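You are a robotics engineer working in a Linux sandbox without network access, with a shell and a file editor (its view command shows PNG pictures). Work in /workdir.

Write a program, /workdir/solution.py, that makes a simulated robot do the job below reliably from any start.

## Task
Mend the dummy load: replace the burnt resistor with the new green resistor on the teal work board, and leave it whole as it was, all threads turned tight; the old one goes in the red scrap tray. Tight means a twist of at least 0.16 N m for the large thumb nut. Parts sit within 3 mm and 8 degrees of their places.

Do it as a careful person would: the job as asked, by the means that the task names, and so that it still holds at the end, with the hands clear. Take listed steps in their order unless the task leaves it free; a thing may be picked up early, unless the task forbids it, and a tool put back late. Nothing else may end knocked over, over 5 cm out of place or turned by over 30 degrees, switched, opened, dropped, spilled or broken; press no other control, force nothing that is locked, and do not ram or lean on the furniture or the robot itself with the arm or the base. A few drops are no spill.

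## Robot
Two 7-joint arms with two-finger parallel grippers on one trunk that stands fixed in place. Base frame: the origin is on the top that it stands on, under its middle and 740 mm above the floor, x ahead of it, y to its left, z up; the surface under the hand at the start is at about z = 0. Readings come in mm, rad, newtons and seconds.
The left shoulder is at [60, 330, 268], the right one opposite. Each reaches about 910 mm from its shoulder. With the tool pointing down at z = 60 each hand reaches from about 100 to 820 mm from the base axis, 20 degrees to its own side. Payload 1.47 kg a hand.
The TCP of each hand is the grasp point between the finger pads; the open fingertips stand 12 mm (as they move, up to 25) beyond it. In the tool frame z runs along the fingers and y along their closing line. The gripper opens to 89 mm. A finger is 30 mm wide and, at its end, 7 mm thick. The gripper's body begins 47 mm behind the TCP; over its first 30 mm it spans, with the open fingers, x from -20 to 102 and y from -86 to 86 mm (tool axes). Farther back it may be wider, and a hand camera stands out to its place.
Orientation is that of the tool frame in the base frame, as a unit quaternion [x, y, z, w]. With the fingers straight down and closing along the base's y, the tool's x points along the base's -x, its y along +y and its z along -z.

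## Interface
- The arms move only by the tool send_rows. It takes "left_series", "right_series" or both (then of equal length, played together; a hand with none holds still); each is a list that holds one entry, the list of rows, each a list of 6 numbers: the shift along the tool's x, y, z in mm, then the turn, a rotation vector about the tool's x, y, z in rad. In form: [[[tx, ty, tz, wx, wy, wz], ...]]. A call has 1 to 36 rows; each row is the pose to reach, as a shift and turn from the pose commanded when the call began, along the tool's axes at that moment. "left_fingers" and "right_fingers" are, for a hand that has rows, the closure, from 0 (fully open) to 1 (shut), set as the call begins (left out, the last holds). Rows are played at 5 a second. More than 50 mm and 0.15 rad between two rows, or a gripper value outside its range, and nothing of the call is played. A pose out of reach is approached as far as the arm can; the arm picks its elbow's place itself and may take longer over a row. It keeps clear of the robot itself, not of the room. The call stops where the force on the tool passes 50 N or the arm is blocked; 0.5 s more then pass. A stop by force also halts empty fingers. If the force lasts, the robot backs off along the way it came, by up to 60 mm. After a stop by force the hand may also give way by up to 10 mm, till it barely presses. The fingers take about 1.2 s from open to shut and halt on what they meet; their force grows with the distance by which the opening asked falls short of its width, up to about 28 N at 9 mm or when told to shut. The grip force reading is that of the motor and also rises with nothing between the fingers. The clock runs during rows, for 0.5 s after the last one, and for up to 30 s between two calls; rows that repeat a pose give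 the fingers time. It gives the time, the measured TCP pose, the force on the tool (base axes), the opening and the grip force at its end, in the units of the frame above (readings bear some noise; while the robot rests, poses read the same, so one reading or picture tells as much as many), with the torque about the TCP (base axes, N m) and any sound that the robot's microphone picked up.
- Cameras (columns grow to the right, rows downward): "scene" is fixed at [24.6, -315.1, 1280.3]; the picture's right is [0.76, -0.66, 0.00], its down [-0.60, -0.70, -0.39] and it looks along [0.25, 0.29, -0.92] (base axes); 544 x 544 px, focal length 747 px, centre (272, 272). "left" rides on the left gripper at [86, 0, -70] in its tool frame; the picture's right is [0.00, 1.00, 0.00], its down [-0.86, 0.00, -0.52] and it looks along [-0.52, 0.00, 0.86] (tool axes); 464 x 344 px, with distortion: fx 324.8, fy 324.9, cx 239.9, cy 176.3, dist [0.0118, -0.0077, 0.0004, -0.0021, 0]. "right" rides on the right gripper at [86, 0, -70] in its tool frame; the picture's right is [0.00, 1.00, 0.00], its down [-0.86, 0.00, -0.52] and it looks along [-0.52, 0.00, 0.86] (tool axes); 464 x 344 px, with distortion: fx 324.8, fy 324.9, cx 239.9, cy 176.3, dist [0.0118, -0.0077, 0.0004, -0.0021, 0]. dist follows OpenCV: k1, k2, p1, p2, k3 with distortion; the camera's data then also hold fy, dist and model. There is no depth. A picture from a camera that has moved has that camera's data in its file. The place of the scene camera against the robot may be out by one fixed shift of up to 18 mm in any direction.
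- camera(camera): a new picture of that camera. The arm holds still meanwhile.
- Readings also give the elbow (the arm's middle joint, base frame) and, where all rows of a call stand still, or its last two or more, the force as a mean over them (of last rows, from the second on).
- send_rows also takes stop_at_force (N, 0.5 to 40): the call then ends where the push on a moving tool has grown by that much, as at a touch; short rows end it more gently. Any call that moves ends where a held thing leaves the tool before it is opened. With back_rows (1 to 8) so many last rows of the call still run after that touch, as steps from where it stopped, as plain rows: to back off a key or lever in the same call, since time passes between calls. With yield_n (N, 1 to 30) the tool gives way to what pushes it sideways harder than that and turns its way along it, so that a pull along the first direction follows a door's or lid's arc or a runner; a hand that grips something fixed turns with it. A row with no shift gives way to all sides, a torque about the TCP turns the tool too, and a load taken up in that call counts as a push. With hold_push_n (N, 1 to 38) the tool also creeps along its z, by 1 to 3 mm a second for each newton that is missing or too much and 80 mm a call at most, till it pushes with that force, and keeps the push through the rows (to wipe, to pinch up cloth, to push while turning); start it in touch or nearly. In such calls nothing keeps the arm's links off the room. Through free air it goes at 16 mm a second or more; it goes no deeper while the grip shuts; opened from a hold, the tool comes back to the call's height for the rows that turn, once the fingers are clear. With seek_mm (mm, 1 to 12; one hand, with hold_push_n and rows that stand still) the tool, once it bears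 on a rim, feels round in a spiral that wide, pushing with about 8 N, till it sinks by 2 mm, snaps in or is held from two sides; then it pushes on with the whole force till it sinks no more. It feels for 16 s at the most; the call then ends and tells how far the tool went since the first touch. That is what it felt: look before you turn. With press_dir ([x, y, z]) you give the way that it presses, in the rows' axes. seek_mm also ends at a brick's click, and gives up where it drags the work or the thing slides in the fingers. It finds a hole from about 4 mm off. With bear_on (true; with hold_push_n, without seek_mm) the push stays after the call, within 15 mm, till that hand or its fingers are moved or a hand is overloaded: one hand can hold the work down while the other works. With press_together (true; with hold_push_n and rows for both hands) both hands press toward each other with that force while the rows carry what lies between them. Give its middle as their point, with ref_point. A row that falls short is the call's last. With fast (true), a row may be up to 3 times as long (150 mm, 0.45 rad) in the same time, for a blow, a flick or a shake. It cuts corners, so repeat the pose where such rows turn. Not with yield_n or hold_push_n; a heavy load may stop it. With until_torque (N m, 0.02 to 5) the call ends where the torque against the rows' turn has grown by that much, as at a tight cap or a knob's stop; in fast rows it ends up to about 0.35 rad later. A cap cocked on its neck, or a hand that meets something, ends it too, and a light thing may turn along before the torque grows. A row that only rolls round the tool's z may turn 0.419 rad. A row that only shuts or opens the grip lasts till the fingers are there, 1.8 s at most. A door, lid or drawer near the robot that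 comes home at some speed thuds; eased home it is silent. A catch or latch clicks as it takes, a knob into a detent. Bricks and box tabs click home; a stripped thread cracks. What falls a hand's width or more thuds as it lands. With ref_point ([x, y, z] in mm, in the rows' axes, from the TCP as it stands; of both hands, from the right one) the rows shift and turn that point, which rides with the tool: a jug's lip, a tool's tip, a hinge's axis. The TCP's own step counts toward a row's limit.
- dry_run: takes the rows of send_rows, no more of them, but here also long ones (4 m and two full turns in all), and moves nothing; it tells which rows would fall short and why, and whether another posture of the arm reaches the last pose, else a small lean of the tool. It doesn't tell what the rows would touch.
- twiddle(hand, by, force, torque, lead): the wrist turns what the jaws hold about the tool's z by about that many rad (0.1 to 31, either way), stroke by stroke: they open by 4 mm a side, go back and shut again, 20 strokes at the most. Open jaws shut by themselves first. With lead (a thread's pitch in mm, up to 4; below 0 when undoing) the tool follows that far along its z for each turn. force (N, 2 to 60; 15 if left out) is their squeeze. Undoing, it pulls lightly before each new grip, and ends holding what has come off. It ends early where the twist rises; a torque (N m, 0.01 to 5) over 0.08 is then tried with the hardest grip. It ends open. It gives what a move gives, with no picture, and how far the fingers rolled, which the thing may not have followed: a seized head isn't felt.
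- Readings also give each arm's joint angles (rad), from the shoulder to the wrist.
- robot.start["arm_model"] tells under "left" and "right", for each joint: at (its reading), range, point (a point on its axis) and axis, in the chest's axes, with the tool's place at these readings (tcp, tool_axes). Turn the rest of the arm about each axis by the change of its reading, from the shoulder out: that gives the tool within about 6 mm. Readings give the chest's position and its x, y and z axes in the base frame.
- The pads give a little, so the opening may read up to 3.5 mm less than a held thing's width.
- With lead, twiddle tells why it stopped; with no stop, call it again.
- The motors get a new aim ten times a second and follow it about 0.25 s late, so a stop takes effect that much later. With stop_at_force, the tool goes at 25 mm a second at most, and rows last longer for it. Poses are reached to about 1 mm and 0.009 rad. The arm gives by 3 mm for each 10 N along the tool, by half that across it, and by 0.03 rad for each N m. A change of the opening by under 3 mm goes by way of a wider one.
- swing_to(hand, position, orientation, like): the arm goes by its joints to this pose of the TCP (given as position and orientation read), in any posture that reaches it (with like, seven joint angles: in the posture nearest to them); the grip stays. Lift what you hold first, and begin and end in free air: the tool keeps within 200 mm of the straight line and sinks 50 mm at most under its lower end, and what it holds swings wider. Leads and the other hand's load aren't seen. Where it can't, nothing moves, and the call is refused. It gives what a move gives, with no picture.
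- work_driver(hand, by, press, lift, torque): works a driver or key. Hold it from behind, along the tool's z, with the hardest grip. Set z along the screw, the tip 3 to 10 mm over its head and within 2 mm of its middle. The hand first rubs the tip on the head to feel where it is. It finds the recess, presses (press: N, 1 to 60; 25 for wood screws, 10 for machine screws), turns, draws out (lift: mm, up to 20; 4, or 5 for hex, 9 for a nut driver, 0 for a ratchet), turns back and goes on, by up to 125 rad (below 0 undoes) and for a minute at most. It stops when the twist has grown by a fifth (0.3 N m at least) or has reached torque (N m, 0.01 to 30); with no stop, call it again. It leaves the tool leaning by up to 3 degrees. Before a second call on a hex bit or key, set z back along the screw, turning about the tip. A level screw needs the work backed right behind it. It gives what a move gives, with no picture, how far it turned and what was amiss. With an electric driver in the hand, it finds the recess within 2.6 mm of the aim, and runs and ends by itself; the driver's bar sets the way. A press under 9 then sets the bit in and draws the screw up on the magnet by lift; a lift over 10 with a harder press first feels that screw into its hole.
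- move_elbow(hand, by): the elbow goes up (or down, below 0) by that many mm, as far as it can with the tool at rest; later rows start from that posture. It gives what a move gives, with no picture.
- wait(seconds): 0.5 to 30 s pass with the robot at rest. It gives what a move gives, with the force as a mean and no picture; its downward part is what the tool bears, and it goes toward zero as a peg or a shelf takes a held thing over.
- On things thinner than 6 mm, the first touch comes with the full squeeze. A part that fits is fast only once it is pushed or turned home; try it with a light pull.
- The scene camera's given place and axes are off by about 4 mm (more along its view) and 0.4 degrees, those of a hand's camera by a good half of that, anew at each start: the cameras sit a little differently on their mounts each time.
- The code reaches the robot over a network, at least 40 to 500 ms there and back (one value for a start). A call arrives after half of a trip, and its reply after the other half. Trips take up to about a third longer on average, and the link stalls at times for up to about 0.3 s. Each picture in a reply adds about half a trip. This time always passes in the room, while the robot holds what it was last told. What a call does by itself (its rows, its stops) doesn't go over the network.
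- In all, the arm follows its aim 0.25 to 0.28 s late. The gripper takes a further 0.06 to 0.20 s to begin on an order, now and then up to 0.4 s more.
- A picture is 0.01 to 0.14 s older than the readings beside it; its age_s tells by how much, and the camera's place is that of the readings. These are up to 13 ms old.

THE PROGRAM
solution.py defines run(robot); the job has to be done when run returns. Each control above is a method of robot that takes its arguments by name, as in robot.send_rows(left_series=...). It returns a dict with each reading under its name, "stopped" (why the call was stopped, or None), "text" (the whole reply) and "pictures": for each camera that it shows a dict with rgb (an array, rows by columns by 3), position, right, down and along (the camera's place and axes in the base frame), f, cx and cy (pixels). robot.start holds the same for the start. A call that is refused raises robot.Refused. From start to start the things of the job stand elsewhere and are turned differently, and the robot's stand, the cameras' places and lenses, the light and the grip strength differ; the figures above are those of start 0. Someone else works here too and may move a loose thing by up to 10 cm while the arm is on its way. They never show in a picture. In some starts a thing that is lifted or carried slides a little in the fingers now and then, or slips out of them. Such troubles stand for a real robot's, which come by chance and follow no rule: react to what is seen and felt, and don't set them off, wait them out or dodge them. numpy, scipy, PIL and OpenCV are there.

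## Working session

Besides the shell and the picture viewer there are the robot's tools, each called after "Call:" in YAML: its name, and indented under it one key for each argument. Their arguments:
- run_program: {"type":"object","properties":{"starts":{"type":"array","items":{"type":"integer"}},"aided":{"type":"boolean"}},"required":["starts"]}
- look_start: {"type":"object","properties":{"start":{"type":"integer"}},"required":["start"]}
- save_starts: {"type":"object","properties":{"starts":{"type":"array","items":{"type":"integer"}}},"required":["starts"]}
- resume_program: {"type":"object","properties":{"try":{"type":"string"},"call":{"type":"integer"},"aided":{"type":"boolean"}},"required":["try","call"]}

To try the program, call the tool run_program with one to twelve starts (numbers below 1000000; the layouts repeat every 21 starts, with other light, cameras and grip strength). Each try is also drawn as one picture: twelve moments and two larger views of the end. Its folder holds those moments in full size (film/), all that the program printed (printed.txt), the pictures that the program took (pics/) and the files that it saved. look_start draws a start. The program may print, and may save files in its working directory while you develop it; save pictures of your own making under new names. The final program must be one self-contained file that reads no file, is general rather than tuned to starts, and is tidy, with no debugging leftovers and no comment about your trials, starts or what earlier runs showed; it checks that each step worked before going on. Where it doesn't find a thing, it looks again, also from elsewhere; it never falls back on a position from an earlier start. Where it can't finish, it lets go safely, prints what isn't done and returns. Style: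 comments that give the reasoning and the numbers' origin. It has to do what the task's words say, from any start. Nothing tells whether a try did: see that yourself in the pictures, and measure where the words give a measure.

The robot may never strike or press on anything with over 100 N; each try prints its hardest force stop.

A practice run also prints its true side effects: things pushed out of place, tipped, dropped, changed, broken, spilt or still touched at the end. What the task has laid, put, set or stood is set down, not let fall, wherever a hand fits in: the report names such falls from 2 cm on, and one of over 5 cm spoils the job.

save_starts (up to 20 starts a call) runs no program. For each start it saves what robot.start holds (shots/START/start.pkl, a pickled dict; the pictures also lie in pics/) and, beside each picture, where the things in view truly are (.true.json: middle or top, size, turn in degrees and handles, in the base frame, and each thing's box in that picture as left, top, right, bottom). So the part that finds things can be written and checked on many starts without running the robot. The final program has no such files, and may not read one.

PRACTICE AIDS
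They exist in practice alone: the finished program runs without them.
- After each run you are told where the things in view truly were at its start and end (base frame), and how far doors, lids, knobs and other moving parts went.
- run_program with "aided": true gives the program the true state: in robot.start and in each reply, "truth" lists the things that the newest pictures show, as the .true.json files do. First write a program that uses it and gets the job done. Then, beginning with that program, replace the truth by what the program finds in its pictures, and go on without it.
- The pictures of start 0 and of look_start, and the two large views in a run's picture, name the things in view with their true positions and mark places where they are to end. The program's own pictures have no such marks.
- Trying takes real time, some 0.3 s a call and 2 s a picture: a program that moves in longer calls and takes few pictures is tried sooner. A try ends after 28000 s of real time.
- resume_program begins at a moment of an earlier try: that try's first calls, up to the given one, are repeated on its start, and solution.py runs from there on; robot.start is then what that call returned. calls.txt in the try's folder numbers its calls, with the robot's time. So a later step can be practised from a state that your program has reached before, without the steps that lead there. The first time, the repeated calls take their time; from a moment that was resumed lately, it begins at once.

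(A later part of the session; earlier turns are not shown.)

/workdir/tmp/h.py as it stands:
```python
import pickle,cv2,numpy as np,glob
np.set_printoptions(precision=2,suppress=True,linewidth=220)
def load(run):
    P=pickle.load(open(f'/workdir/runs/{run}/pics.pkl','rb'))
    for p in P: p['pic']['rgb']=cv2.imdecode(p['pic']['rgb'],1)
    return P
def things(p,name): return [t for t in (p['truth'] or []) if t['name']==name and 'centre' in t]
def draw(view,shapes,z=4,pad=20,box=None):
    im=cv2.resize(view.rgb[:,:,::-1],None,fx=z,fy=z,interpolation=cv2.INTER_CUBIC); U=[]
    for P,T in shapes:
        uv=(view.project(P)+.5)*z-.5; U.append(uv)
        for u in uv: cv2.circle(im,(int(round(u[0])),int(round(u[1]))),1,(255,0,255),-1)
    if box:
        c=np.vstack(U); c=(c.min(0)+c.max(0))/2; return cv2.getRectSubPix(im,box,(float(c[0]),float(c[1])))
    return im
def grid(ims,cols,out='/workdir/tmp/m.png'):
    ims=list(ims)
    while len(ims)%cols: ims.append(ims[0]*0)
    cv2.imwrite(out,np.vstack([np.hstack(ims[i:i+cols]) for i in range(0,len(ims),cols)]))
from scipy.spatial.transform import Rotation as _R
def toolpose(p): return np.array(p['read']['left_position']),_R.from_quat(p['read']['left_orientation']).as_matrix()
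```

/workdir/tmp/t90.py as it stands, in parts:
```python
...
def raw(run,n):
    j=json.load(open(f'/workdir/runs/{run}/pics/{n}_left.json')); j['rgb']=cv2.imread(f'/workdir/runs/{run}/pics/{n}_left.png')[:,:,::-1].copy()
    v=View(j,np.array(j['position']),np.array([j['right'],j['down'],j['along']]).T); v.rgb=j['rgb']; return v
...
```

```bash
cd /workdir; cat src/a_head.py src/c_arm.py
```

```text
"""Mend the dummy load: swap its burnt resistor for the new one and close it up again.

The left arm does the work, guided by its own camera; the right one is parked.
    1. Survey the board, and calibrate the hand camera on the load's two thumb nuts.
    2. Undo both nuts, lift off the cover, and lay them on free spots of the board.
    3. Tell the burnt resistor by its colour, pull it, and stand it in the scrap tray.
    4. Plug in the new one, put the cover back, run both nuts down and measure them tight.
Things get moved and grips can slip, so every part is looked at again until the fingers shut on
it, and is measured in the hand before it is fitted. One that is lost is sought anew, fetched
back to the board, and stood up if it has fallen over.

Units are mm, rad, N and N m; places are in the base frame. Sizes and heights were measured on
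the parts; where the parts stand is always taken from the pictures.
"""
import contextlib
import functools
import itertools
from collections import namedtuple

import cv2
import numpy as np
from scipy.optimize import least_squares
from scipy.spatial.transform import Rotation

UP = np.array([0.0, 0.0, 1.0])

# Heights above the table top.
BOARD_TOP = 9.0
TRAY_FLOOR = 13.0
BASE_TOP = 33.0       # the load's black base: resistors and cover stand on it
SOCKET_RIM = 45.0
COVER_TOP = 103.0
STUD_TIP = 119.0

# The load's plan: offsets along its length from its middle.
BASE_SIZE = (180.0, 76.0)
PLUG = 16.0           # stands out at one end
STUDS = (-43.0, 43.0)
SOCKETS = (-62.0, -24.0, 24.0, 62.0)
THREAD_LENGTH = 6.0   # a nut rises this far before it comes off, by 1 mm a turn
PITCH = 1.0

# A part's middle, and its axis (round parts) or its long direction (oblong ones).
Pose = namedtuple("Pose", "centre axis")


class Setback(Exception):
    """A part did not get where it should; another go may do it."""


class Trouble(Exception):
    """A step cannot be finished."""


def turn(vector):
    return Rotation.from_rotvec(vector).as_matrix()


def unit(vector):
    return vector / np.maximum(np.linalg.norm(vector, axis=-1, keepdims=True), 1e-9)


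def heading(vector):
    return np.arctan2(vector[1], vector[0])


def tilt_of(axis):
    return np.arccos(np.clip(axis[2], -1, 1))


def level(angle):
    """The level unit vector of that heading."""
    return np.array([np.cos(angle), np.sin(angle), 0.0])


def at_height(point, z):
    return np.array([point[0], point[1], z], float)


def gap(a, b):
    """Distance as seen from above."""
    return np.linalg.norm(np.asarray(a)[..., :2] - np.asarray(b)[..., :2], axis=-1)


def wrap(angle):
    return (angle + np.pi) % (2 * np.pi) - np.pi



# ---------------------------------------------------------------------------------------------
# The arm. Yaw is the heading of the tool's x, the camera's side; at pitch 0 it points down.
# ---------------------------------------------------------------------------------------------

SHOULDER = np.array([60.0, 330.0, 268.0])
FULL_OPENING = 89.0
EMPTY = 8.0         # fingers that shut further hold nothing: no part is that thin
TRAVEL = 215.0      # the empty hand moves about at this height, well over the studs
WRIST_SWING = 2.35  # the last joint turns 3.05 each way; the rest is left for the elbow's play
WRIST_BACK = 247.0  # from the TCP to the wrist,
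WRIST_RANGE = (170.0, 650.0)  # which can be this far from the shoulder, as seen from above

# The hand camera in the tool frame, as the robot's description gives it.
CAMERA_PLACE = np.array([86.0, 0.0, -70.0])
CAMERA_TILT = np.arctan2(0.5171, 0.8559)
CAMERA_AXES = turn([0, -CAMERA_TILT, 0]) @ np.array([[0, -1, 0], [1, 0, 0], [0, 0, 1]])


def tool_axes(yaw, pitch=0.0):
    return turn(yaw * UP) @ np.diag([1.0, -1.0, -1.0]) @ turn([0, pitch, 0])


def outward(place):
    """The yaw at which the wrist is in the middle of its range over that place."""
    return heading(place - SHOULDER)


def within_wrist(yaw, place):
    """Of the yaws that give this heading, the one that the wrist can reach there."""
    return outward(place) + wrap(yaw - outward(place))


def easy_yaw(yaw, place):
    """The nearest yaw that leaves the wrist some play there."""
    return np.clip(yaw, outward(place) - WRIST_SWING, outward(place) + WRIST_SWING)


def nearest_yaw(line, place):
    """Of the two yaws along a line of that heading, the one that is easier on the wrist."""
    return outward(place) + wrap(2 * (line - outward(place))) / 2


def park_right_arm(robot):
    """Stand the right arm up at its own side, out of the way of the left one and the cameras."""
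    angles = [0.8, 0.1, -0.75, 0.9, 0.0, 1.7, -2.5]  # these hold its hand some 600 mm over the table
    model = robot.start["arm_model"]["right"]
    axes, shift = np.eye(3), np.array(robot.start["chest position"], float)
    for axis, point, now, then in zip(model["axis"], model["point"], model["at"], angles):
        joint = turn(unit(np.array(axis)) * (then - now))
        axes, shift = axes @ joint, shift + axes @ (point - joint @ point)
    orientation = Rotation.from_matrix(axes @ np.array(model["tool_axes"]).T).as_quat()
    robot.swing_to(hand="right", position=(axes @ model["tcp"] + shift).tolist(),
                   orientation=orientation.tolist(), like=angles)


class Arm:
    """The left arm and its camera.

    Rows count from the pose last commanded, and each move lands about 0.6 mm off it at random.
    So that pose is tracked here; taking it from the readings would add these errors up.
    """

    def __init__(self, robot):
        self.robot, self.reading = robot, robot.start
        self.held_width = None       # the opening on the part in hand, if there is one
        self.mount = np.zeros(6)     # the camera's shift (mm) and turn (rad) from its given place
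        self.board_tint = None
        self.resync()

    def measured(self):
        return (np.array(self.reading["left_position"]),
                Rotation.from_quat(self.reading["left_orientation"]).as_matrix())

    def resync(self):
        """After most stops the robot's aim is wherever the tool got to."""
        self.position, axes = self.measured()
        rough = outward(self.position) + self.reading["left_joint angles"][6]
        self.yaw = rough + wrap(heading(axes[:, 1]) + np.pi / 2 - rough)
        self.pitch = np.arctan2(axes[2, 0], -axes[2, 2])
        self.adrift = True  # any sideways lean of that aim goes untracked

    def swing(self, position, yaw, pitch, like):
        orientation = Rotation.from_matrix(tool_axes(yaw, pitch)).as_quat()
        self.reading = self.robot.swing_to(hand="left", position=position.tolist(),
                                           orientation=orientation.tolist(), like=[float(a) for a in like])
        self.position, self.yaw, self.pitch, self.adrift = position, yaw, pitch, False

    def get_ready(self):
        """Take the posture, elbow up and wrist centred, from which rows reach the whole board."""
        place = SHOULDER + [300, -200, 60]
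        if self.position[2] < TRAVEL + 60:  # a swing may sink and stray, so it only starts from high up
            self.travel(place, outward(place))
        self.swing(place, outward(place), 0.0, [-outward(place), -0.3, 0, 2.2, 0, 1.3, 0])

    def aim(self):
        return np.r_[self.position, self.yaw, self.pitch]

    def rows_through(self, aims):
        back = tool_axes(self.yaw, self.pitch).T
        return [np.r_[back @ (aim[:3] - self.position), Rotation.from_matrix(back @ tool_axes(*aim[3:])).as_rotvec()]
                for aim in aims]

    def reaches(self, position, yaw, pitch):
        """Whether the arm can travel over that pose and come down to it."""
        over = np.r_[at_height(position, TRAVEL), yaw, pitch]
        rows = self.rows_through([*np.linspace(self.aim(), over, 7)[1:], np.r_[position, yaw, pitch]])
        return "every row is in reach" in self.robot.dry_run(left_series=[np.array(rows).tolist()])["text"]

    def play(self, rows, position, yaw, pitch, **options):
        """Send rows that end at that pose. Returns whether a touch or a twist stopped them."""
        self.reading = self.robot.send_rows(left_series=[np.asarray(rows, float).tolist()], **options)
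        stopped, reached = self.reading["stopped"], self.measured()[0]
        if stopped and "row's line" in stopped:
            way = position - self.position
            share = np.clip((reached - self.position) @ way / max(way @ way, 1e-6), 0, 1)
            self.position = self.position + share * way
        elif stopped or np.linalg.norm(reached - position) > 8:
            self.resync()
        else:
            self.position, self.yaw, self.pitch = position, yaw, pitch
        expected = stopped and ("row's line" in stopped or "until_torque" in options)
        if stopped and not expected:
            self.reading = self.robot.wait(seconds=1.0)  # let emptied fingers close before judging
        if self.held_width and self.reading["left_width"] < EMPTY:
            self.open(self.held_width)
            raise Setback("it slipped out of the fingers")
        if stopped and not expected:
            raise Setback(stopped)
        return bool(stopped)

    def move(self, position=None, yaw=None, pitch=None, step=None, guard=None):
        """Go straight to a pose, `step` mm a row. Returns whether `guard` newtons stopped it."""
        start = self.aim()
        goal = np.r_[self.position if position is None else position,
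                     self.yaw if yaw is None else yaw, self.pitch if pitch is None else pitch]
        way = goal - start
        length, angle = np.linalg.norm(way[:3]), np.linalg.norm(way[3:])
        step = step or (30 if self.held_width else 45)
        count = int(max(1, np.ceil(length / step), np.ceil(angle / 0.14)))
        if count > 33 or angle > 3:  # too many rows for one call, or a turn that is ambiguous
            middle = start + way / 2
            return (self.move(middle[:3], *middle[3:], step, guard)
                    or self.move(goal[:3], *goal[3:], step, guard))
        easing = [1 - 0.25 / count] if length / count > 15 else []
        rows = self.rows_through([start + share * way for share in [*np.arange(1, count) / count, *easing, 1, 1]])
        return self.play(rows, goal[:3], *goal[3:], **({"stop_at_force": guard} if guard else {}))

    def roll(self, angle, rise=0.0, **options):
        """Turn the upright tool anticlockwise as seen from above, and rise meanwhile."""
        count = int(abs(angle) / 0.4) + 1
        rows = np.outer(np.arange(1, count + 1) / count, [0, 0, -rise, 0, 0, -angle])
        return self.play(rows, self.position + rise * UP, self.yaw + angle, 0.0, **options)

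    def rise(self, height=TRAVEL):
        if self.position[2] < height - 1:
            self.move(at_height(self.position, height))

    def travel(self, position, yaw, pitch=0.0):
        """Rise first, and then go across."""
        self.rise(min(position[2], TRAVEL))
        if self.adrift:  # a swing to the same pose makes the aim known again
            with contextlib.suppress(self.robot.Refused):
                self.swing(self.position, self.yaw, self.pitch, self.reading["left_joint angles"])
        if not np.allclose(self.aim(), np.r_[position, yaw, pitch], atol=0.002):
            self.move(position, yaw, pitch)

    def open(self, width):
        self.held_width = None
        self.play([np.zeros(6)], self.position, self.yaw, self.pitch, left_fingers=max(0.0, 1 - width / FULL_OPENING))

    def shut(self):
        opening = self.reading["left_width"]
        self.play([np.zeros(6)], self.position, self.yaw, self.pitch, left_fingers=1.0)
        if self.reading["left_width"] < EMPTY:
            self.open(opening)
            raise Setback("the fingers did not shut on it")
        self.held_width = self.reading["left_width"]

    def twiddle(self, **options):
        self.reading = self.robot.twiddle(hand="left", **options)
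        self.resync()

    def camera_pose(self, position, axes):
        """From the tool's pose: the place that comes with a picture is 2 mm out in the base frame."""
        return position + axes @ (CAMERA_PLACE + self.mount[:3]), axes @ turn(self.mount[3:]) @ CAMERA_AXES

    def look(self):
        picture = self.robot.camera(camera="left")["pictures"]["left"]
        tool = self.measured()
        return View(picture, *self.camera_pose(*tool), self.board_tint, tool)

    def look_down(self, eye, yaw=0.0):
        """A picture from that place, with the camera pointing straight down."""
        self.travel(eye - tool_axes(yaw, CAMERA_TILT) @ CAMERA_PLACE, yaw, CAMERA_TILT)
        return self.look()

    def calibrate(self, marks, spots):
        """Find the camera's true mount from (view, number, pixel) sightings of fixed spots.

        The spots' heights are known; their rough places are refined with it and returned.
        """
        def misses(x):
            self.mount = x[:6]
            spots[:, :2] = x[6:].reshape(-1, 2)
            for view, _, _ in marks:
                view.eye, view.axes = self.camera_pose(*view.tool)
            seen = [view.project(spots[number]) - pixel for view, number, pixel in marks]
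            # Outlines are good to 0.3 px; the mount is given to about 2.5 mm and 0.005 rad.
            return np.r_[np.ravel(seen) / 0.3, x[:3] / 2.5, x[3:6] / 0.005]

        start = np.r_[np.zeros(6), spots[:, :2].ravel()]
        misses(least_squares(misses, start, x_scale="jac", loss="soft_l1", f_scale=3).x)
        return spots
```

```bash
cd /workdir; cat src/b_vision.py
```

```text
# ---------------------------------------------------------------------------------------------
# Pictures
# ---------------------------------------------------------------------------------------------

def tints(rgb):
    """log(R/G), log(B/G) and log G of each pixel. Light and colour cast only shift these."""
    log = np.log(cv2.GaussianBlur(np.asarray(rgb, np.float32), (0, 0), 1.0) + 4)
    return np.dstack([log[..., 0] - log[..., 1], log[..., 2] - log[..., 1], log[..., 1]])


def teal(tint):
    """The board under any light: about (-0.37, 0); green cloth has far less blue."""
    return (tint[..., 0] < -0.2) & (np.abs(tint[..., 1]) < 0.17)


# Tests on the tints less the board's own. In these terms the table reads (0.41, -0.11), bare metal
# and the black base (0.35, 0), brass (0.59, -0.83), the tray (1.1, -0.07), and a good resistor
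# (-0.4, -0.3), or a third of that in deep shade. Brass pales in glare, so its bound slants; that
# keeps out tan. The burnt resistor has brown caps (0.46, -0.14), orange rings and a grey middle.
COLOURS = {
    "board": lambda r, b, light: (np.abs(r) < 0.14) & (np.abs(b) < 0.1),
    "table": lambda r, b, light: (np.abs(r - 0.41) < 0.08) & (np.abs(b + 0.12) < 0.06) & (light > -0.3),
    "brass": lambda r, b, light: (r > 0.2) & (b < -0.3) & (b < 0.3 - 1.4 * r),
    "green": lambda r, b, light: (r < 0.05) & (r + 2 * b < -0.22),
    "red": lambda r, b, light: (r > 0.75) & (b > -0.3),
    "silver": lambda r, b, light: (np.abs(r - 0.35) < 0.1) & (np.abs(b) < 0.055) & (light > -0.45),
    "black": lambda r, b, light: (np.abs(r - 0.36) < 0.08) & (np.abs(b) < 0.07) & (light < -0.2),
    "brown": lambda r, b, light: (r - b > 0.46) & (r < 0.78) & (b > -0.33),
    "dark": lambda r, b, light: light < -0.3,
    "burnt": lambda r, b, light: (r > 0.2) & (r + b / 2 < 0.72) & (np.abs(b + 0.2) < 0.25) & (light < 0.2),
}


def opened(mask, thinnest):
    """The mask without strands under that many pixels."""
    kernel = cv2.getStructuringElement(cv2.MORPH_ELLIPSE, (thinnest, thinnest))
    return cv2.morphologyEx(mask.astype(np.uint8), cv2.MORPH_OPEN, kernel)


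def depth_in(mask):
    """How many pixels each one lies inside the mask."""
    return cv2.distanceTransform(mask.astype(np.uint8), cv2.DIST_L2, 5)


class View:
    """A picture with the place and the axes (columns right, down, along) of its camera.

    For one from the hand, `tool` is the place and the axes of the tool.
    """

    def __init__(self, picture, eye, axes, board_tint=None, tool=None):
        self.eye, self.axes, self.tool = eye, axes, tool
        self.focal = np.array([picture["f"], picture.get("fy", picture["f"])], float)
        self.middle = np.array([picture["cx"], picture["cy"]], float)
        self.dist = np.array(picture.get("dist", np.zeros(5)), float)
        rgb = np.asarray(picture["rgb"])
        self.size = np.array(rgb.shape[1::-1])
        self.lab = cv2.GaussianBlur(cv2.cvtColor(rgb.astype(np.float32) / 255, cv2.COLOR_RGB2Lab), (0, 0), 0.7)
        self.tint = tints(rgb)
        self.board_tint = board_tint
        self.masks = {}

    def project(self, points):
        local = (np.asarray(points, float) - self.eye) @ self.axes
        x, y = np.moveaxis(local[..., :2] / np.maximum(local[..., 2:], 1), -1, 0)
        k1, k2, p1, p2, k3 = self.dist
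        r2 = x * x + y * y
        near = r2 < 1.5  # the lens model only holds inside the picture
        radial = k1 * r2 + k2 * r2 ** 2 + k3 * r2 ** 3
        dx = x * radial + 2 * p1 * x * y + p2 * (r2 + 2 * x * x)
        dy = y * radial + 2 * p2 * x * y + p1 * (r2 + 2 * y * y)
        return np.stack([x + near * dx, y + near * dy], -1) * self.focal + self.middle

    def on_level(self, pixels, z):
        """Where the rays of these pixels meet the level z."""
        pixels = np.asarray(pixels, float)
        flat = ((pixels - self.middle) / self.focal).reshape(-1, 1, 2)
        flat = cv2.undistortPoints(flat, np.eye(3), self.dist)[:, 0]
        rays = np.c_[flat, np.ones(len(flat))] @ self.axes.T
        return (self.eye + rays * (z - self.eye[2]) / rays[:, 2:]).reshape(pixels.shape[:-1] + (3,))

    def shows(self, pixels, margin=2):
        return np.all((pixels >= margin) & (pixels <= self.size - 1 - margin), axis=-1)

    def mask(self, colour):
        if colour not in self.masks:
            mask = COLOURS[colour](*np.moveaxis(self.tint - self.board_tint, -1, 0))
            if colour == "burnt":
                # Its middle looks like the base and the fingers, and so counts only between brown
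                # ends: where a disc of 22 mm radius, which just spans that gap, cannot get.
                radius = 22 * self.focal[0] * max(-self.axes[2, 2], 0.5) / (self.eye[2] - 20)
                ends = opened(mask & self.mask("brown"), 5)
                mask &= depth_in(depth_in(ends == 0) < radius) > radius - 2
            self.masks[colour] = mask
        return self.masks[colour]

    def has(self, colour, points):
        """Which of these points are in the picture and show that colour."""
        pixels = self.project(points)
        column, row = np.moveaxis(np.clip(np.rint(pixels), 0, self.size - 1).astype(int), -1, 0)
        return self.mask(colour)[row, column] & self.shows(pixels)

    def blobs(self, colour, thinnest):
        """Outlines of the patches of a colour."""
        masks = [self.mask(colour)]
        if colour == "burnt":  # table in shade may join its patch, but is not as dark as its flanks
            masks.append(self.mask(colour) & self.mask("dark"))
        return [outline for mask in masks
                for outline in cv2.findContours(opened(mask, thinnest), cv2.RETR_EXTERNAL, cv2.CHAIN_APPROX_SIMPLE)[0]
                if cv2.contourArea(outline) > 25]

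    def patch(self, kind, pose):
        """The pixels that would show the part's colour, were it at that pose."""
        patch = np.zeros(self.size[::-1], np.uint8)
        for value, corners in kind.layers(self.eye, pose):
            hull = cv2.convexHull(np.rint(np.clip(self.project(corners), -2000, 2000) * 16).astype(np.int32))
            cv2.fillConvexPoly(patch, hull, value, shift=4)
        return patch

    def match(self, kind, pose):
        """0 to 1: how well the part's colour fills its outline at that pose, and ends there."""
        body = self.patch(kind, pose)
        area = np.count_nonzero(body)
        if area < 25:
            return 0.0
        rim = 2 * int(0.15 * np.sqrt(area) + 1) + 1
        mask = self.mask(kind.colour)
        inside = np.count_nonzero(mask & (body > 0))
        around = np.count_nonzero(mask & (cv2.dilate(body, np.ones((rim, rim), np.uint8)) > body))
        return inside / (area + around)

    def edges(self, points, tangents, reach):
        """For each point of an outline the colour edge within `reach` pixels across it.

        Returns the edges' pixels, the directions searched, and weights from the contrast.
        """
        pixels = self.project(points)
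        along = unit(self.project(points + 0.1 * tangents) - pixels)
        across = along[:, ::-1] * [1, -1]
        steps = np.arange(-reach - 1, reach + 1.01, 0.5)
        profile = 0
        for side in (-1, 0, 1):
            where = (pixels + side * along)[:, None] + steps[:, None] * across[:, None]
            profile = profile + cv2.remap(self.lab, where.astype(np.float32), None, cv2.INTER_LINEAR,
                                          borderMode=cv2.BORDER_REPLICATE) / 3
        slope = np.linalg.norm(profile[:, 2:] - profile[:, :-2], axis=-1)
        before, here, after, steps = slope[:, :-2], slope[:, 1:-1], slope[:, 2:], steps[2:-2]
        peak = (here >= before) & (here > after)
        best = np.arange(len(peak)), np.argmax(peak * np.sqrt(here) * np.exp(-0.5 * (steps / reach) ** 2), 1)
        a, b, c = before[best], here[best], after[best]
        offset = steps[best[1]] + 0.25 * np.clip((a - c) / np.minimum(a - 2 * b + c, -1e-6), -2, 2)
        # Grain alone makes slopes of about 1 Lab unit a pixel; from 5 on an edge is certain.
        weight = np.clip((b - 1) / 4, 0, 1) * peak[best] * self.shows(pixels, reach / 2 + 2)
        return pixels + offset[:, None] * across, across, weight


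def centroid(shape):
    moments = cv2.moments(shape)
    return np.array([moments["m10"], moments["m01"]]) / max(moments["m00"], 1e-9)


def fit(view, outline, pose, shift, tilt=(0, 0, 0), frame=np.eye(3), reaches=(8, 6, 4, 3, 2, 2)):
    """Move a pose until outline(eye, pose) lies on the picture's edges.

    shift (mm) and tilt (degrees) say how far it may be off along and about the axes of `frame`.
    Returns the pose and the share of the outline that found an edge within a pixel.
    """
    slack = np.r_[shift, np.radians(tilt)]
    free = np.diag(slack)[:, slack > 0]

    def posed(x):
        change = free @ x
        return Pose(pose.centre + frame @ change[:3], turn(frame @ change[3:]) @ pose.axis)

    def drawn(x):
        points, tangents = zip(*outline(view.eye, posed(x)))
        return np.vstack(points), np.vstack(tangents)

    x = np.zeros(free.shape[1])
    for reach in reaches:
        points, tangents = drawn(x)
        edge, across, weight = view.edges(points, tangents, reach)
        miss = np.sum((view.project(points) - edge) * across, 1)
        moved = [np.sum((view.project(drawn(x + 1e-3 * e)[0]) - edge) * across, 1) for e in np.eye(len(x))]
        jacobian = (np.array(moved) - miss).T / 1e-3
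        step = np.zeros(len(x))
        for _ in range(8):  # Gauss-Newton, with less and less weight on edges that disagree
            trust = weight / (1 + ((miss + jacobian @ step) / (reach / 4)) ** 2)
            step = np.linalg.solve(jacobian.T @ (trust[:, None] * jacobian) + np.eye(len(x)),
                                   -jacobian.T @ (trust * miss) - x)
        x = x + step
    seen = view.shows(edge) & tangents.any(1)
    return posed(x), np.sum(seen & (weight > 0.3) & (np.abs(miss + jacobian @ step) < 1)) / max(seen.sum(), 1)


# ---------------------------------------------------------------------------------------------
# Shapes. An outline is a list of (points, tangents); a hidden point has no tangent.
# ---------------------------------------------------------------------------------------------

def segment(a, b, count):
    return a + (np.arange(count)[:, None] + 0.5) / count * (b - a), np.tile(unit(b - a), (count, 1))


def arc(centre, axis, toward, radius, count, spread=np.pi):
    """The part of a circle that lies within `spread` of the direction `toward`."""
    u = toward + [1e-6, 2e-6, 3e-6]
    u = unit(u - axis * (u @ axis))
    v = np.cross(axis, u)
    angle = (2 * (np.arange(count)[:, None] + 0.5) / count - 1) * spread
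    return centre + radius * (np.cos(angle) * u + np.sin(angle) * v), np.cos(angle) * v - np.sin(angle) * u


def rectangle(pose, size):
    across = unit(np.cross(UP, pose.axis))
    return np.array([pose.centre + a * size[0] / 2 * pose.axis + b * size[1] / 2 * across
                     for a, b in ((1, 1), (-1, 1), (-1, -1), (1, -1))])


def sides(pose, size):
    corners = rectangle(pose, size)
    return [segment(corners[i - 1], corners[i], int(size[1 - i % 2] / 5)) for i in range(4)]


class Round:
    """A cylinder whose middle `band` mm are coloured."""

    thinnest = 3
    reversible = True  # it looks the same from both ends
    # Tilts in degrees: at which it rests, at which it tips from one rest to the next, and which
    # it may also show when it leans on something.
    RESTS, TIPS, LEANS = (0, 90), (8,), (30, 60)

    def __init__(self, colour, radius, length, band=None):
        self.colour, self.radius, self.length = colour, radius, length
        self.band = band or length
        self.stand = self.height(UP)

    def upright(self, axis):
        return (abs(axis[2]) if self.reversible else axis[2]) > np.cos(0.2)

    def settled(self, axis):
        """Its axis after it has been let go at this one, on a level floor."""
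        if self.reversible and axis[2] < 0:
            return -self.settled(-axis)
        rest = np.radians(self.RESTS[np.searchsorted(self.TIPS, np.degrees(tilt_of(axis)))])
        return np.sin(rest) * level(heading(axis)) + np.cos(rest) * UP

    def height(self, axis):
        """Of its middle over what it rests on."""
        return self.radius * np.hypot(axis[0], axis[1]) + self.length / 2 * abs(axis[2])

    def plan(self, axis):
        """Its length and width as seen from above."""
        return self.length * np.hypot(axis[0], axis[1]) + 2 * self.radius * abs(axis[2]), 2 * self.radius

    def rests(self, long_way):
        """Its axis in each way that it may rest, given the long way of its patch."""
        return [turn(np.radians(tilt) * level(heading(long_way) + eighth * np.pi / 4)) @ UP
                for tilt in self.RESTS + self.LEANS for eighth in range(8 if tilt % 180 else 1)]

    def layers(self, eye, pose):
        """The coloured band, and the nearer end cap that hides some of it."""
        axis = pose.axis if (eye - pose.centre) @ pose.axis > 0 else -pose.axis
        ring = arc(pose.centre, axis, np.ones(3), self.radius, 20)[0]
        far, near, end = (ring + offset / 2 * axis for offset in (-self.band, self.band, self.length))
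        layers = [(1, np.vstack([far, near]))]
        return layers + [(0, np.vstack([near, end]))] if self.band < self.length else layers

    def outline(self, eye, pose):
        toward = eye - pose.centre
        axis = pose.axis if toward @ pose.axis > 0 else -pose.axis
        aside = toward - axis * (toward @ axis)
        spread = np.arccos(min(0.99, self.radius / np.linalg.norm(aside + 1e-6)))  # of the side in view
        near, far = pose.centre + axis * self.length / 2, pose.centre - axis * self.length / 2
        lines = [arc(near, axis, aside, self.radius, 36), arc(far, axis, aside, self.radius, 14, spread)]
        for sign in (-1, 1):
            flank = turn(sign * spread * axis) @ unit(aside) * self.radius
            lines.append(segment(far + flank, near + flank, max(2, int(self.length / 5))))
            if self.band < self.length:
                lines.append(arc(pose.centre + sign * self.band / 2 * axis, axis, aside, self.radius, 14, spread))
        return lines


class Nut(Round):
    """A knurled disc, by which it is seen and held, with a narrow collar below it."""

    reversible = False
    RESTS, TIPS, LEANS = (0, 47, 90, 180), (38, 75, 112), ()  # at 47 it rests on disc and collar
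    BORE = 3.65
    COLLAR = Round("brass", radius=8.0, length=4.8)
    COLLAR_DROP = 7.0  # from the disc's middle to the collar's

    def height(self, axis):
        return max(super().height(axis), self.COLLAR.height(axis) + self.COLLAR_DROP * axis[2])

    def collar(self, pose):
        return Pose(pose.centre - self.COLLAR_DROP * pose.axis, pose.axis)

    def layers(self, eye, pose):
        return super().layers(eye, pose) + self.COLLAR.layers(eye, self.collar(pose))

    def outline(self, eye, pose):
        centre, axis = pose
        from_above = (eye - centre) @ axis > 0
        mouth = centre + axis * (self.length / 2 if from_above else -self.stand)
        lines = super().outline(eye, pose) + [arc(mouth, axis, eye - centre, self.BORE, 16)]
        underside = centre - axis * self.length / 2
        for points, tangents in self.COLLAR.outline(eye, self.collar(pose)):
            rays = eye - points
            crossing = points + rays * ((underside - points) @ axis / (rays @ axis))[:, None]
            behind_disc = from_above & (np.linalg.norm(crossing - underside, axis=1) < self.radius + 1)
            lines.append((points, tangents * ~behind_disc[:, None]))
        return lines


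class Oblong:
    """A box whose top, and whose sides down to `depth`, are coloured. The pose is its top's."""

    thinnest = 9
    reversible = True

    def __init__(self, colour, size, stand, depth=0.0, holes=()):
        self.colour, self.size, self.stand, self.depth, self.holes = colour, size, stand, depth, holes

    def upright(self, axis):
        return True

    def settled(self, axis):
        return level(heading(axis))

    def height(self, axis):
        return self.stand

    def plan(self, axis):
        return self.size

    def rests(self, long_way):
        return [long_way]

    def layers(self, eye, pose):
        top = rectangle(pose, self.size)
        return [(1, np.vstack([top, top - self.depth * UP]))]

    def outline(self, eye, pose):
        normal = np.cross(pose.axis, unit(np.cross(UP, pose.axis)))
        holes = [arc(pose.centre + offset * pose.axis, normal, pose.axis, 3.75, 16) for offset in self.holes]
        return sides(pose, self.size) + holes


class OpenLoad(Oblong):
    """The black base, known best by its four brass sockets and the caps above them."""

    def circles(self, pose, offset):
        centre = pose.centre + offset * pose.axis
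        return [arc(at_height(centre, SOCKET_RIM), UP, pose.axis, 13.5, 24),
                arc(centre + RESISTOR.length * UP, UP, pose.axis, RESISTOR.radius, 24)]

    def layers(self, eye, pose):
        hidden = [(0, np.vstack([points for points, _ in self.circles(pose, offset)])) for offset in SOCKETS]
        return super().layers(eye, pose) + hidden

    def outline(self, eye, pose):
        return [circle for offset in SOCKETS for circle in self.circles(pose, offset)]


NUT = Nut("brass", radius=12.5, length=9.2)
RESISTOR = Round("green", radius=9.3, length=64.0, band=46.0)
BURNT = Round("burnt", radius=9.3, length=64.0)
COVER = Oblong("silver", size=(164.0, 46.0), stand=70.0, holes=STUDS)  # its sides only mirror the board
TRAY = Oblong("red", size=(110.0, 84.0), stand=26.0, depth=26.0)
SHUT_LOAD = Oblong("silver", COVER.size, stand=COVER_TOP - BOARD_TOP)
OPEN_LOAD = OpenLoad("black", BASE_SIZE, stand=BASE_TOP - BOARD_TOP, depth=BASE_TOP - BOARD_TOP)


def sightings(view, kind, floors, may_rest=lambda place, floor: True):
    """Poses that would explain the patches of the kind's colour, the best match first.

    Each patch is tried on each of the floors (heights), in each way that the part can rest.
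    """
    found = []
    for blob in view.blobs(kind.colour, kind.thinnest):
        for floor in floors:
            plan = view.on_level(blob[:, 0], floor + kind.stand)[:, :2].astype(np.float32)
            _, (length, width), angle = cv2.minAreaRect(plan)
            for axis in kind.rests(level(np.radians(angle + 90 * (width > length)))):
                seen = view.on_level(centroid(blob), floor + kind.height(axis))
                pose = Pose(seen, axis)
                if not may_rest(seen, floor):
                    continue
                # A patch's centroid is not the part's middle, least of all at the picture's
                # edge: shift the pose until its own patch has the centroid that is seen.
                for _ in range(6):
                    patch = view.patch(kind, pose)
                    if not 0.3 < cv2.contourArea(blob) / max(np.count_nonzero(patch), 1) < 1.8:
                        break
                    pose = Pose(pose.centre + seen - view.on_level(centroid(patch), seen[2]), axis)
                else:
                    found.append((view.match(kind, pose), pose))
    return [pose for match, pose in sorted(found, key=lambda entry: -entry[0]) if match > 0.45]


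class Chart:
    """The board and what stands on and round it, as heights on a grid."""

    CELL = 4.0
    # Heights assumed for unknown things: on the board, beside it (cloth), and behind it (a leaflet).
    ON, BESIDE, BEHIND = 30.0, 90.0, 270.0

    def __init__(self, views, middle):
        self.corner = at_height(middle - [340, 460, 0], BOARD_TOP)
        rows, columns = np.mgrid[:171, :231]
        points = self.corner + self.CELL * np.dstack([rows, columns, 0 * rows])
        board, table = (np.any([view.has(colour, points) for view in views], 0) for colour in ("board", "table"))
        kernel = np.ones((5, 5), np.uint8)  # thinner strips are edges and shadows
        outlines, _ = cv2.findContours(cv2.morphologyEx(board.astype(np.uint8), cv2.MORPH_OPEN, kernel),
                                       cv2.RETR_EXTERNAL, cv2.CHAIN_APPROX_SIMPLE)
        if not outlines:
            raise Trouble("the teal board is not in sight")
        hull = cv2.convexHull(max(outlines, key=cv2.contourArea))
        self.board = cv2.fillConvexPoly(np.zeros(board.shape, np.uint8), hull, 1) > 0
        self.middle = points[self.board].mean(0)
        self.places = points[::3, ::3][self.board[::3, ::3]] * [1, 1, 0]
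        # Things round the board are taken to rise from their outlines by 3 in 1. The leaflet behind
        # it can pass for table by its colour, so a slope is assumed all along there.
        around = cv2.morphologyEx((~table & ~self.board).astype(np.uint8), cv2.MORPH_OPEN, kernel)
        inward = self.CELL * depth_in(around)
        behind = points[..., 0] - points[self.board][:, 0].max() - 10
        self.clutter = np.where(self.board, self.ON * ~board, self.slope(inward, self.BESIDE))
        self.backdrop = self.slope(behind, self.BEHIND)
        # Fetching a part from the leaflet's foot leaves no room for such a margin. The leaflet itself
        # leans at 55 degrees, or 3 in 2, from its outline, which is 2 to 4 cm behind the board.
        leaflet = np.clip(10 * np.ceil(0.15 * np.maximum(inward, behind - 30)), 0, self.BEHIND)
        self.ground = np.where(behind > 0, leaflet, BOARD_TOP * self.board)

    @staticmethod
    def slope(run, top):
        return np.clip(45 * np.ceil(3 * run / 45), 0, top)  # few distinct heights keep room() quick

    def cell(self, points):
        index = np.rint((np.asarray(points)[..., :2] - self.corner[:2]) / self.CELL).astype(int)
        return tuple(np.moveaxis(np.clip(index, 0, np.array(self.board.shape) - 1), -1, 0))

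    def area(self, pose, size):
        corners = np.array(self.cell(rectangle(pose, size))[::-1], np.int32).T.copy()
        return cv2.fillConvexPoly(np.zeros(self.board.shape, np.uint8), corners, 1) > 0

    def explain(self, pose, size):
        """A known thing, and the strip of board or table that it hides, is no clutter."""
        self.clutter[self.area(pose, np.add(size, 30))] = 0
        self.clutter[self.area(pose, np.add(size, 80)) & ~self.board] = 0

    def room(self, blocks, off_board=False):
        """A function that tells how far points are sideways from anything higher (below 0: in it).

        blocks: known things as (pose, size, top); later ones are drawn over earlier ones.
        For work on the board the table counts as 1 mm high, so that points below that have to stay
        on the board. For work off it, the board's edge is in the way instead.
        """
        heights = 1.0 * ~self.board
        for pose, size, top in blocks:
            heights[self.area(pose, size)] = top
        if off_board:
            heights = np.max([heights, self.clutter * (self.backdrop == 0), self.ground], 0)
        else:
            heights = np.max([heights, self.clutter, self.backdrop], 0)
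        tops = np.unique(heights)
        distances = [depth_in(heights <= top) - depth_in(heights > top) for top in tops]
        distances = np.clip(distances, -50, 50) * self.CELL

        def least(points):
            layer = np.searchsorted(tops[1:], points[..., 2])
            return distances[(layer, *self.cell(points))].min(-1)

        return least
```

```bash
cd /workdir; cat tmp/ed.py; cat tmp/t90.py; cat tmp/t91.py; cat src/x_leaf.py; cat src/z_dev.py; ls runs | tail -20
```

```text
def sub(path, old, new, count=1):
    s=open(path).read()
    assert s.count(old)>=1, (path, old[:60])
    assert count!=1 or s.count(old)==1, (path, 'many', old[:60])
    open(path,'w').write(s.replace(old,new))
def between(path, start, end, new):
    s=open(path).read(); a=s.index(start); b=s.index(end,a) if end else len(s)
    open(path,'w').write(s[:a]+new+s[b:])
A,B,C,D,J=['/workdir/src/'+f for f in 'a_head.py b_vision.py c_arm.py d_bench.py e_job.py'.split()]
from h3 import *
import json
def raw(run,n):
    j=json.load(open(f'/workdir/runs/{run}/pics/{n}_left.json')); j['rgb']=cv2.imread(f'/workdir/runs/{run}/pics/{n}_left.png')[:,:,::-1].copy()
    v=View(j,np.array(j['position']),np.array([j['right'],j['down'],j['along']]).T); v.rgb=j['rgb']; return v
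if __name__=='__main__':
    ims=[]
    for n in (250,235,238):
        v=raw('039_start95',n); S=5
        y,x=np.meshgrid(71+100-np.arange(200*S)/S,457+50-np.arange(100*S)/S)
        px=v.project(np.dstack([x,y,55+0*x])).astype(np.float32)
        im=cv2.remap(v.rgb,px,None,cv2.INTER_CUBIC); g=im.mean(2)
        m=(g>0.8*np.median(g[150:350,300:700])).astype(np.uint8)
        cs,h=cv2.findContours(m,cv2.RETR_CCOMP,cv2.CHAIN_APPROX_NONE)
        H=np.array([np.r_[centroid(c)/S,np.sqrt(cv2.contourArea(c)/np.pi)/S] for c,k in zip(cs,h[0]) if k[3]>=0 and 300<cv2.contourArea(c)<1200])
        print(n,len(H),'r',np.median(H[:,2]),'cols',H[:,0].min(),H[:,0].max(),'rows',np.percentile(H[:,1],[8,30,50,70,92]))
        p=np.abs(np.diff(cv2.GaussianBlur(g,(0,0),2)[:,200:800].mean(1))); print('  edges rows',[(i/S,round(p[i],1)) for i in range(1,len(p)-1) if p[i]>p[i-1] and p[i]>=p[i+1] and p[i]>1.2 and (i<110 or i>380)])
        p=np.abs(np.diff(cv2.GaussianBlur(g,(0,0),2)[150:350].mean(0))); print('  edges cols',[(i/S,round(p[i],1)) for i in range(1,len(p)-1) if p[i]>p[i-1] and p[i]>=p[i+1] and p[i]>1.2 and (i<125 or i>875)])
        ims.append(cv2.resize(im[:,:,::-1],None,fx=.7,fy=.7))
    grid(ims,2)
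from t90 import *
bt=np.median(np.vstack([(lambda v:v.tint[teal(v.tint)])(raw('039_start95',n)) for n in ('005','007','010')]),0)
if __name__=='__main__':
    ims=[]
    for n in (226,235,238,240,242,244,246,250):
        v=raw('039_start95',n); v.board_tint=bt
        m=v.mask('silver'); im=v.rgb[:,:,::-1].copy(); im[m]=im[m]*0.5+[127,0,127]
        ims.append(cv2.resize(im,None,fx=.75,fy=.75))
    grid(ims,4)


def practice(robot):
    """Drill: let parts fall behind the board, and fetch them back."""
    global TRIES
    rng = np.random.default_rng(int(np.asarray(robot.start['pictures']['scene']['rgb']).sum()) % 100000)
    job = Job(robot); arm, bench = job.arm, job.bench
    def true_of(part):
        name = [v for k, v in NAMES.items() if k in part.name][0]
        return [(t['centre'], t.get('tilt')) for t in SPY.truth if t['name'] == name and 'centre' in t and not any(gap(t['centre'], c) < 5 for c in bench.twins(part))]
    def drop(part):
        c = bench.chart; edge = c.corner[0] + c.CELL * np.flatnonzero(c.board.any(1)).max()
        place = np.array([edge + rng.uniform(12, 45), c.middle[1] + rng.uniform(-130, 130), 0])
        yaw = outward(place) - 2.3
        job.carry(part, place, yaw)
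        arm.move(at_height(place, part.kind.stand + part.grip + rng.uniform(45, 70)), guard=2)
        arm.open(42); job.grip = None
        robot.wait(seconds=3); arm.rise(); arm.look_down(at_height(place - [60, 0, 0], 450))
        log('DROP', part.name, place, '->', true_of(part), 'edge %.0f' % edge); print('DROP', true_of(part), 'edge %.0f' % edge, end=' ')
    global print
    print = lambda *a, **k: __builtins__['print'](*a, **k) if k or 'Trying again' not in str(a) else log('SETBACK', *a)
    job.look_round()
    TRIES = 8
    try:
        for part in (bench.nuts[0], bench.nuts[0], bench.nuts[0], bench.new):
            job.bring(part, drop); t0 = SPY.last['time_s']
            job.bring(part, job.lay_down)
            log('RESULT ok', part.name, 't %.0f' % (SPY.last['time_s'] - t0)); print('ok %.0f' % (SPY.last['time_s'] - t0))
    except (Trouble, Setback) as e:
        log('RESULT FAILED', e); print('FAILED', e)
    job.stand_clear()


# ======== practice only: logging wrapper ========
import pickle, time, traceback
np.set_printoptions(precision=1, suppress=True, linewidth=250)
_run = run
LOG = None
SPY = None
def log(*a):
    print(*a, file=LOG, flush=True)
class Spy:
    def __init__(s, robot):
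        s.r = robot; s.Refused = robot.Refused; s.start = robot.start; s.last = robot.start; s.pics = []; s.truth = robot.start.get('truth'); s.n = 0; s.hook = None; s.t0 = time.time()
    def __getattr__(s, name):
        def call(**k):
            if s.hook: k = s.hook(name, k) or k
            s.n += 1
            if s.last['time_s'] > 1700 or time.time() - s.t0 > 3000: raise RuntimeError('time limit')
            try: r = getattr(s.r, name)(**k)
            except s.Refused as e:
                log('REFUSED', name, e); raise
            if r.get('truth'): s.truth = r['truth']
            if name == 'camera':
                p = dict(r['pictures'][k['camera']]); p['rgb'] = cv2.imencode('.png', p['rgb'])[1]
                tag = '>'.join(f.name for f in traceback.extract_stack()[:-1] if f.name not in ('run', '<lambda>', 'look', 'bring', 'w', '<listcomp>', '<module>') and 'solution' in f.filename)
                s.pics.append(dict(tag=tag, pic=p, truth=r.get('truth'), read={a: v for a, v in s.last.items() if a.startswith('left') or a == 'time_s'}))
                log('PIC', len(s.pics) - 1, tag)
            elif 'left_position' in r:
                s.last = r
                o = {a: (round(b, 2) if isinstance(b, float) else b) for a, b in k.items() if 'series' not in a and a not in ('position', 'orientation', 'like')}
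                R = Rotation.from_quat(r['left_orientation']).as_matrix()
                extra = [l for l in r['text'].split('\n') if not l.startswith(('right', 'chest', 'left_', 'time_s', 'left joints', 'stops so'))]
                log('#%d t%.1f' % (s.n, r['time_s']), name, o, 'p', np.array(r['left_position']), 'yaw %.0f' % np.degrees(heading(R[:, 0])), 'q3 %.1f q7 %.1f' % (r['left_joint angles'][2], r['left_joint angles'][6]), 'F', np.array(r['left_wrist_force']), 'Tz', r['left_wrist_torque'][2], 'w', r['left_width'], extra or '')
            return r
        return call
NAMES = {'nut': 'large thumb nut', 'cover': 'vented cover', 'new': 'green resistor', 'burnt': 'burnt resistor', 'tray': 'red scrap tray', 'load': 'dummy load base'}
def true_near(part, c):
    name = [v for k, v in NAMES.items() if k in part.name][0]
    T = [t for t in (SPY.truth or []) if t['name'] == name and 'centre' in t]
    if not T: return 'no truth'
    t = min(T, key=lambda t: gap(t['centre'], c)); dz = {'large thumb nut': 2.4, 'vented cover': 35, 'red scrap tray': 13}.get(name, 0)
    if name == 'large thumb nut': dz *= np.cos(np.radians(t.get('tilt', 0)))
    return 'err %s tilt %s' % (c - np.array(t['centre']) - dz * UP, t.get('tilt'))
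def after(cls, name, note):
    f = getattr(cls, name)
    def w(self, *a, **k):
        try: r = f(self, *a, **k)
        except (Setback, Trouble) as e:
            log('  !!', name, repr(e)); raise
        note(self, r, *a); return r
    setattr(cls, name, w)
after(Bench, 'candidates', lambda b, r, part, *a: log('  cand', part.name, [('%.2f/%.2f' % (sc / max(su, 1e-6), su), p.centre.round(1).tolist(), p.axis.round(2).tolist()) for sc, p, su in r[:3]], true_near(part, r[0][1].centre) if r else ''))
after(Bench, 'spot', lambda b, r, part, g: log('  spot', part.name, r[0].centre, r[0].axis.round(2).tolist(), 'yaw %.0f pitch %.0f' % (np.degrees(r[1]), np.degrees(r[2]))))
after(Job, 'reach_for', lambda j, g, part: log('  grasp', part.name, part.pose.centre, part.pose.axis.round(2).tolist(), 'off', g.offset, 'yaw %.0f pitch %.0f w %.0f' % (*np.degrees([g.yaw, g.pitch]), g.width), g.rights, true_near(part, part.pose.centre)))
after(Bench, 'calibrate', lambda b, r, v: log('  mount', b.arm.mount[:3], b.arm.mount[3:] * 1000, [true_near(n, n.pose.centre) for n in b.nuts]))
after(Bench, 'follow_stud', lambda b, r, part, v: log('  follow', part.pose.centre, true_near(part, part.pose.centre), b.load.pose.centre, b.load.pose.axis.round(3).tolist()))
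after(Job, 'measure_grip', lambda j, r, part: log('  grip', j.grip.centre, true_near(part, j.arm.measured()[0] + j.arm.measured()[1] @ j.grip.centre)))
for _n in ('pick_up', 'lay_down', 'insert', 'reach_for', 'put_in_tray', 'screw_on'):
    after(Job, _n, lambda j, r, part, *a, _n=_n: log('== t%.0f' % SPY.last['time_s'], _n, part.name))
_init = Job.__init__
def _i(self, robot):
    _init(self, robot); SPY.job = self
Job.__init__ = _i
def run(robot):
    global LOG, SPY
    LOG = open('log.txt', 'w'); SPY = Spy(robot); t0 = time.time()
    if 'inject' in globals(): inject(SPY)
    try: globals().get('practice', _run)(SPY)
    except Exception as e:
        traceback.print_exc(file=LOG); print('CRASH', repr(e))
    finally:
        b = SPY.job.bench
        pickle.dump(SPY.pics, open('pics.pkl', 'wb')); pickle.dump((SPY.job.arm.mount, SPY.job.arm.board_tint, b.chart and vars(b.chart)), open('state.pkl', 'wb'))
        print('wall %.0f sim %.0f pics %d' % (time.time() - t0, SPY.last['time_s'], len(SPY.pics))); LOG.close()
034_start84
035_start80
036_start80
037_start1
037_start3
037_start5
037_start80
038_start80
039_start101
039_start85
039_start86
039_start87
039_start88
039_start89
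039_start90
039_start91
039_start92
039_start93
039_start94
039_start95
```

```bash
cd /workdir; cat tmp/h3.py | head -60; ls runs/039_start95 runs/039_start95/pics | head -30; sed -n 170,192p runs/039_start95/calls.txt | cut -c1-200; nproc
```

```text
import sys; sys.path.insert(0,'/workdir/tmp')
from h import *
exec(''.join(open('/workdir/src/'+f).read() for f in 'a_head.py b_vision.py c_arm.py d_bench.py e_job.py'.split()))
def mkview(p,mount,bt):
    t,R=toolpose(p); v=View(p['pic'],t+R@(CAMERA_PLACE+mount[:3]),R@turn(mount[3:])@CAMERA_AXES,bt); v.tool=t,R; v.rgb=p["pic"]["rgb"]; return v
runs/039_start95:
calls.txt
film
film.png
pics
printed.txt
solution.py

runs/039_start95/pics:
000_left.json
000_left.png
000_right.json
000_right.png
000_scene.json
000_scene.png
005_left.json
005_left.png
007_left.json
007_left.png
010_left.json
010_left.png
012_left.json
012_left.png
015_left.json
015_left.png
017_left.json
017_left.png
020_left.json
020_left.png
022_left.json
170 301.0 s dry_run
171 302.4 s send_rows
172 303.7 s send_rows
173 307.6 s send_rows
174 307.7 s camera
175 310.1 s send_rows
176 310.2 s camera
177 312.3 s send_rows
178 314.1 s send_rows
179 315.5 s dry_run
180 317.2 s send_rows
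181 318.2 s send_rows
182 319.9 s send_rows
183 321.8 s send_rows
184 323.5 s wait
185 325.1 s send_rows
186 326.0 s swing_to
187 328.6 s send_rows
188 329.6 s swing_to
189 329.7 s dry_run
190 332.3 s send_rows
191 332.5 s camera
192 332.7 s dry_run
2
```

```bash
cd /workdir/tmp; python3 - <<'E'
from t91 import *
ims=[]
for n in (226,235,238,240,242,244,246,250):
    v=raw('039_start95',n); ims.append(cv2.resize(v.rgb[:,:,::-1].copy(),None,fx=.75,fy=.75)); print(n, v.eye.round(0), v.axes[:,2].round(2))
grid(ims,4)
E
ls -t *.png | head -3
```

```text
226 [312. -68. 284.] [ 0.    0.52 -0.86]
235 [424. -35. 283.] [ 0.01  0.52 -0.86]
238 [523. 112. 284.] [-0.48 -0.2  -0.86]
240 [304. 187. 449.] [ 0.  0. -1.]
242 [305.  38. 450.] [-0.  0. -1.]
244 [ 303. -112.  449.] [-0.  0. -1.]
246 [ 444. -191.  449.] [ 0.  0. -1.]
250 [456. -45. 284.] [ 0.    0.52 -0.85]
m.png
m80.png
o.png
```

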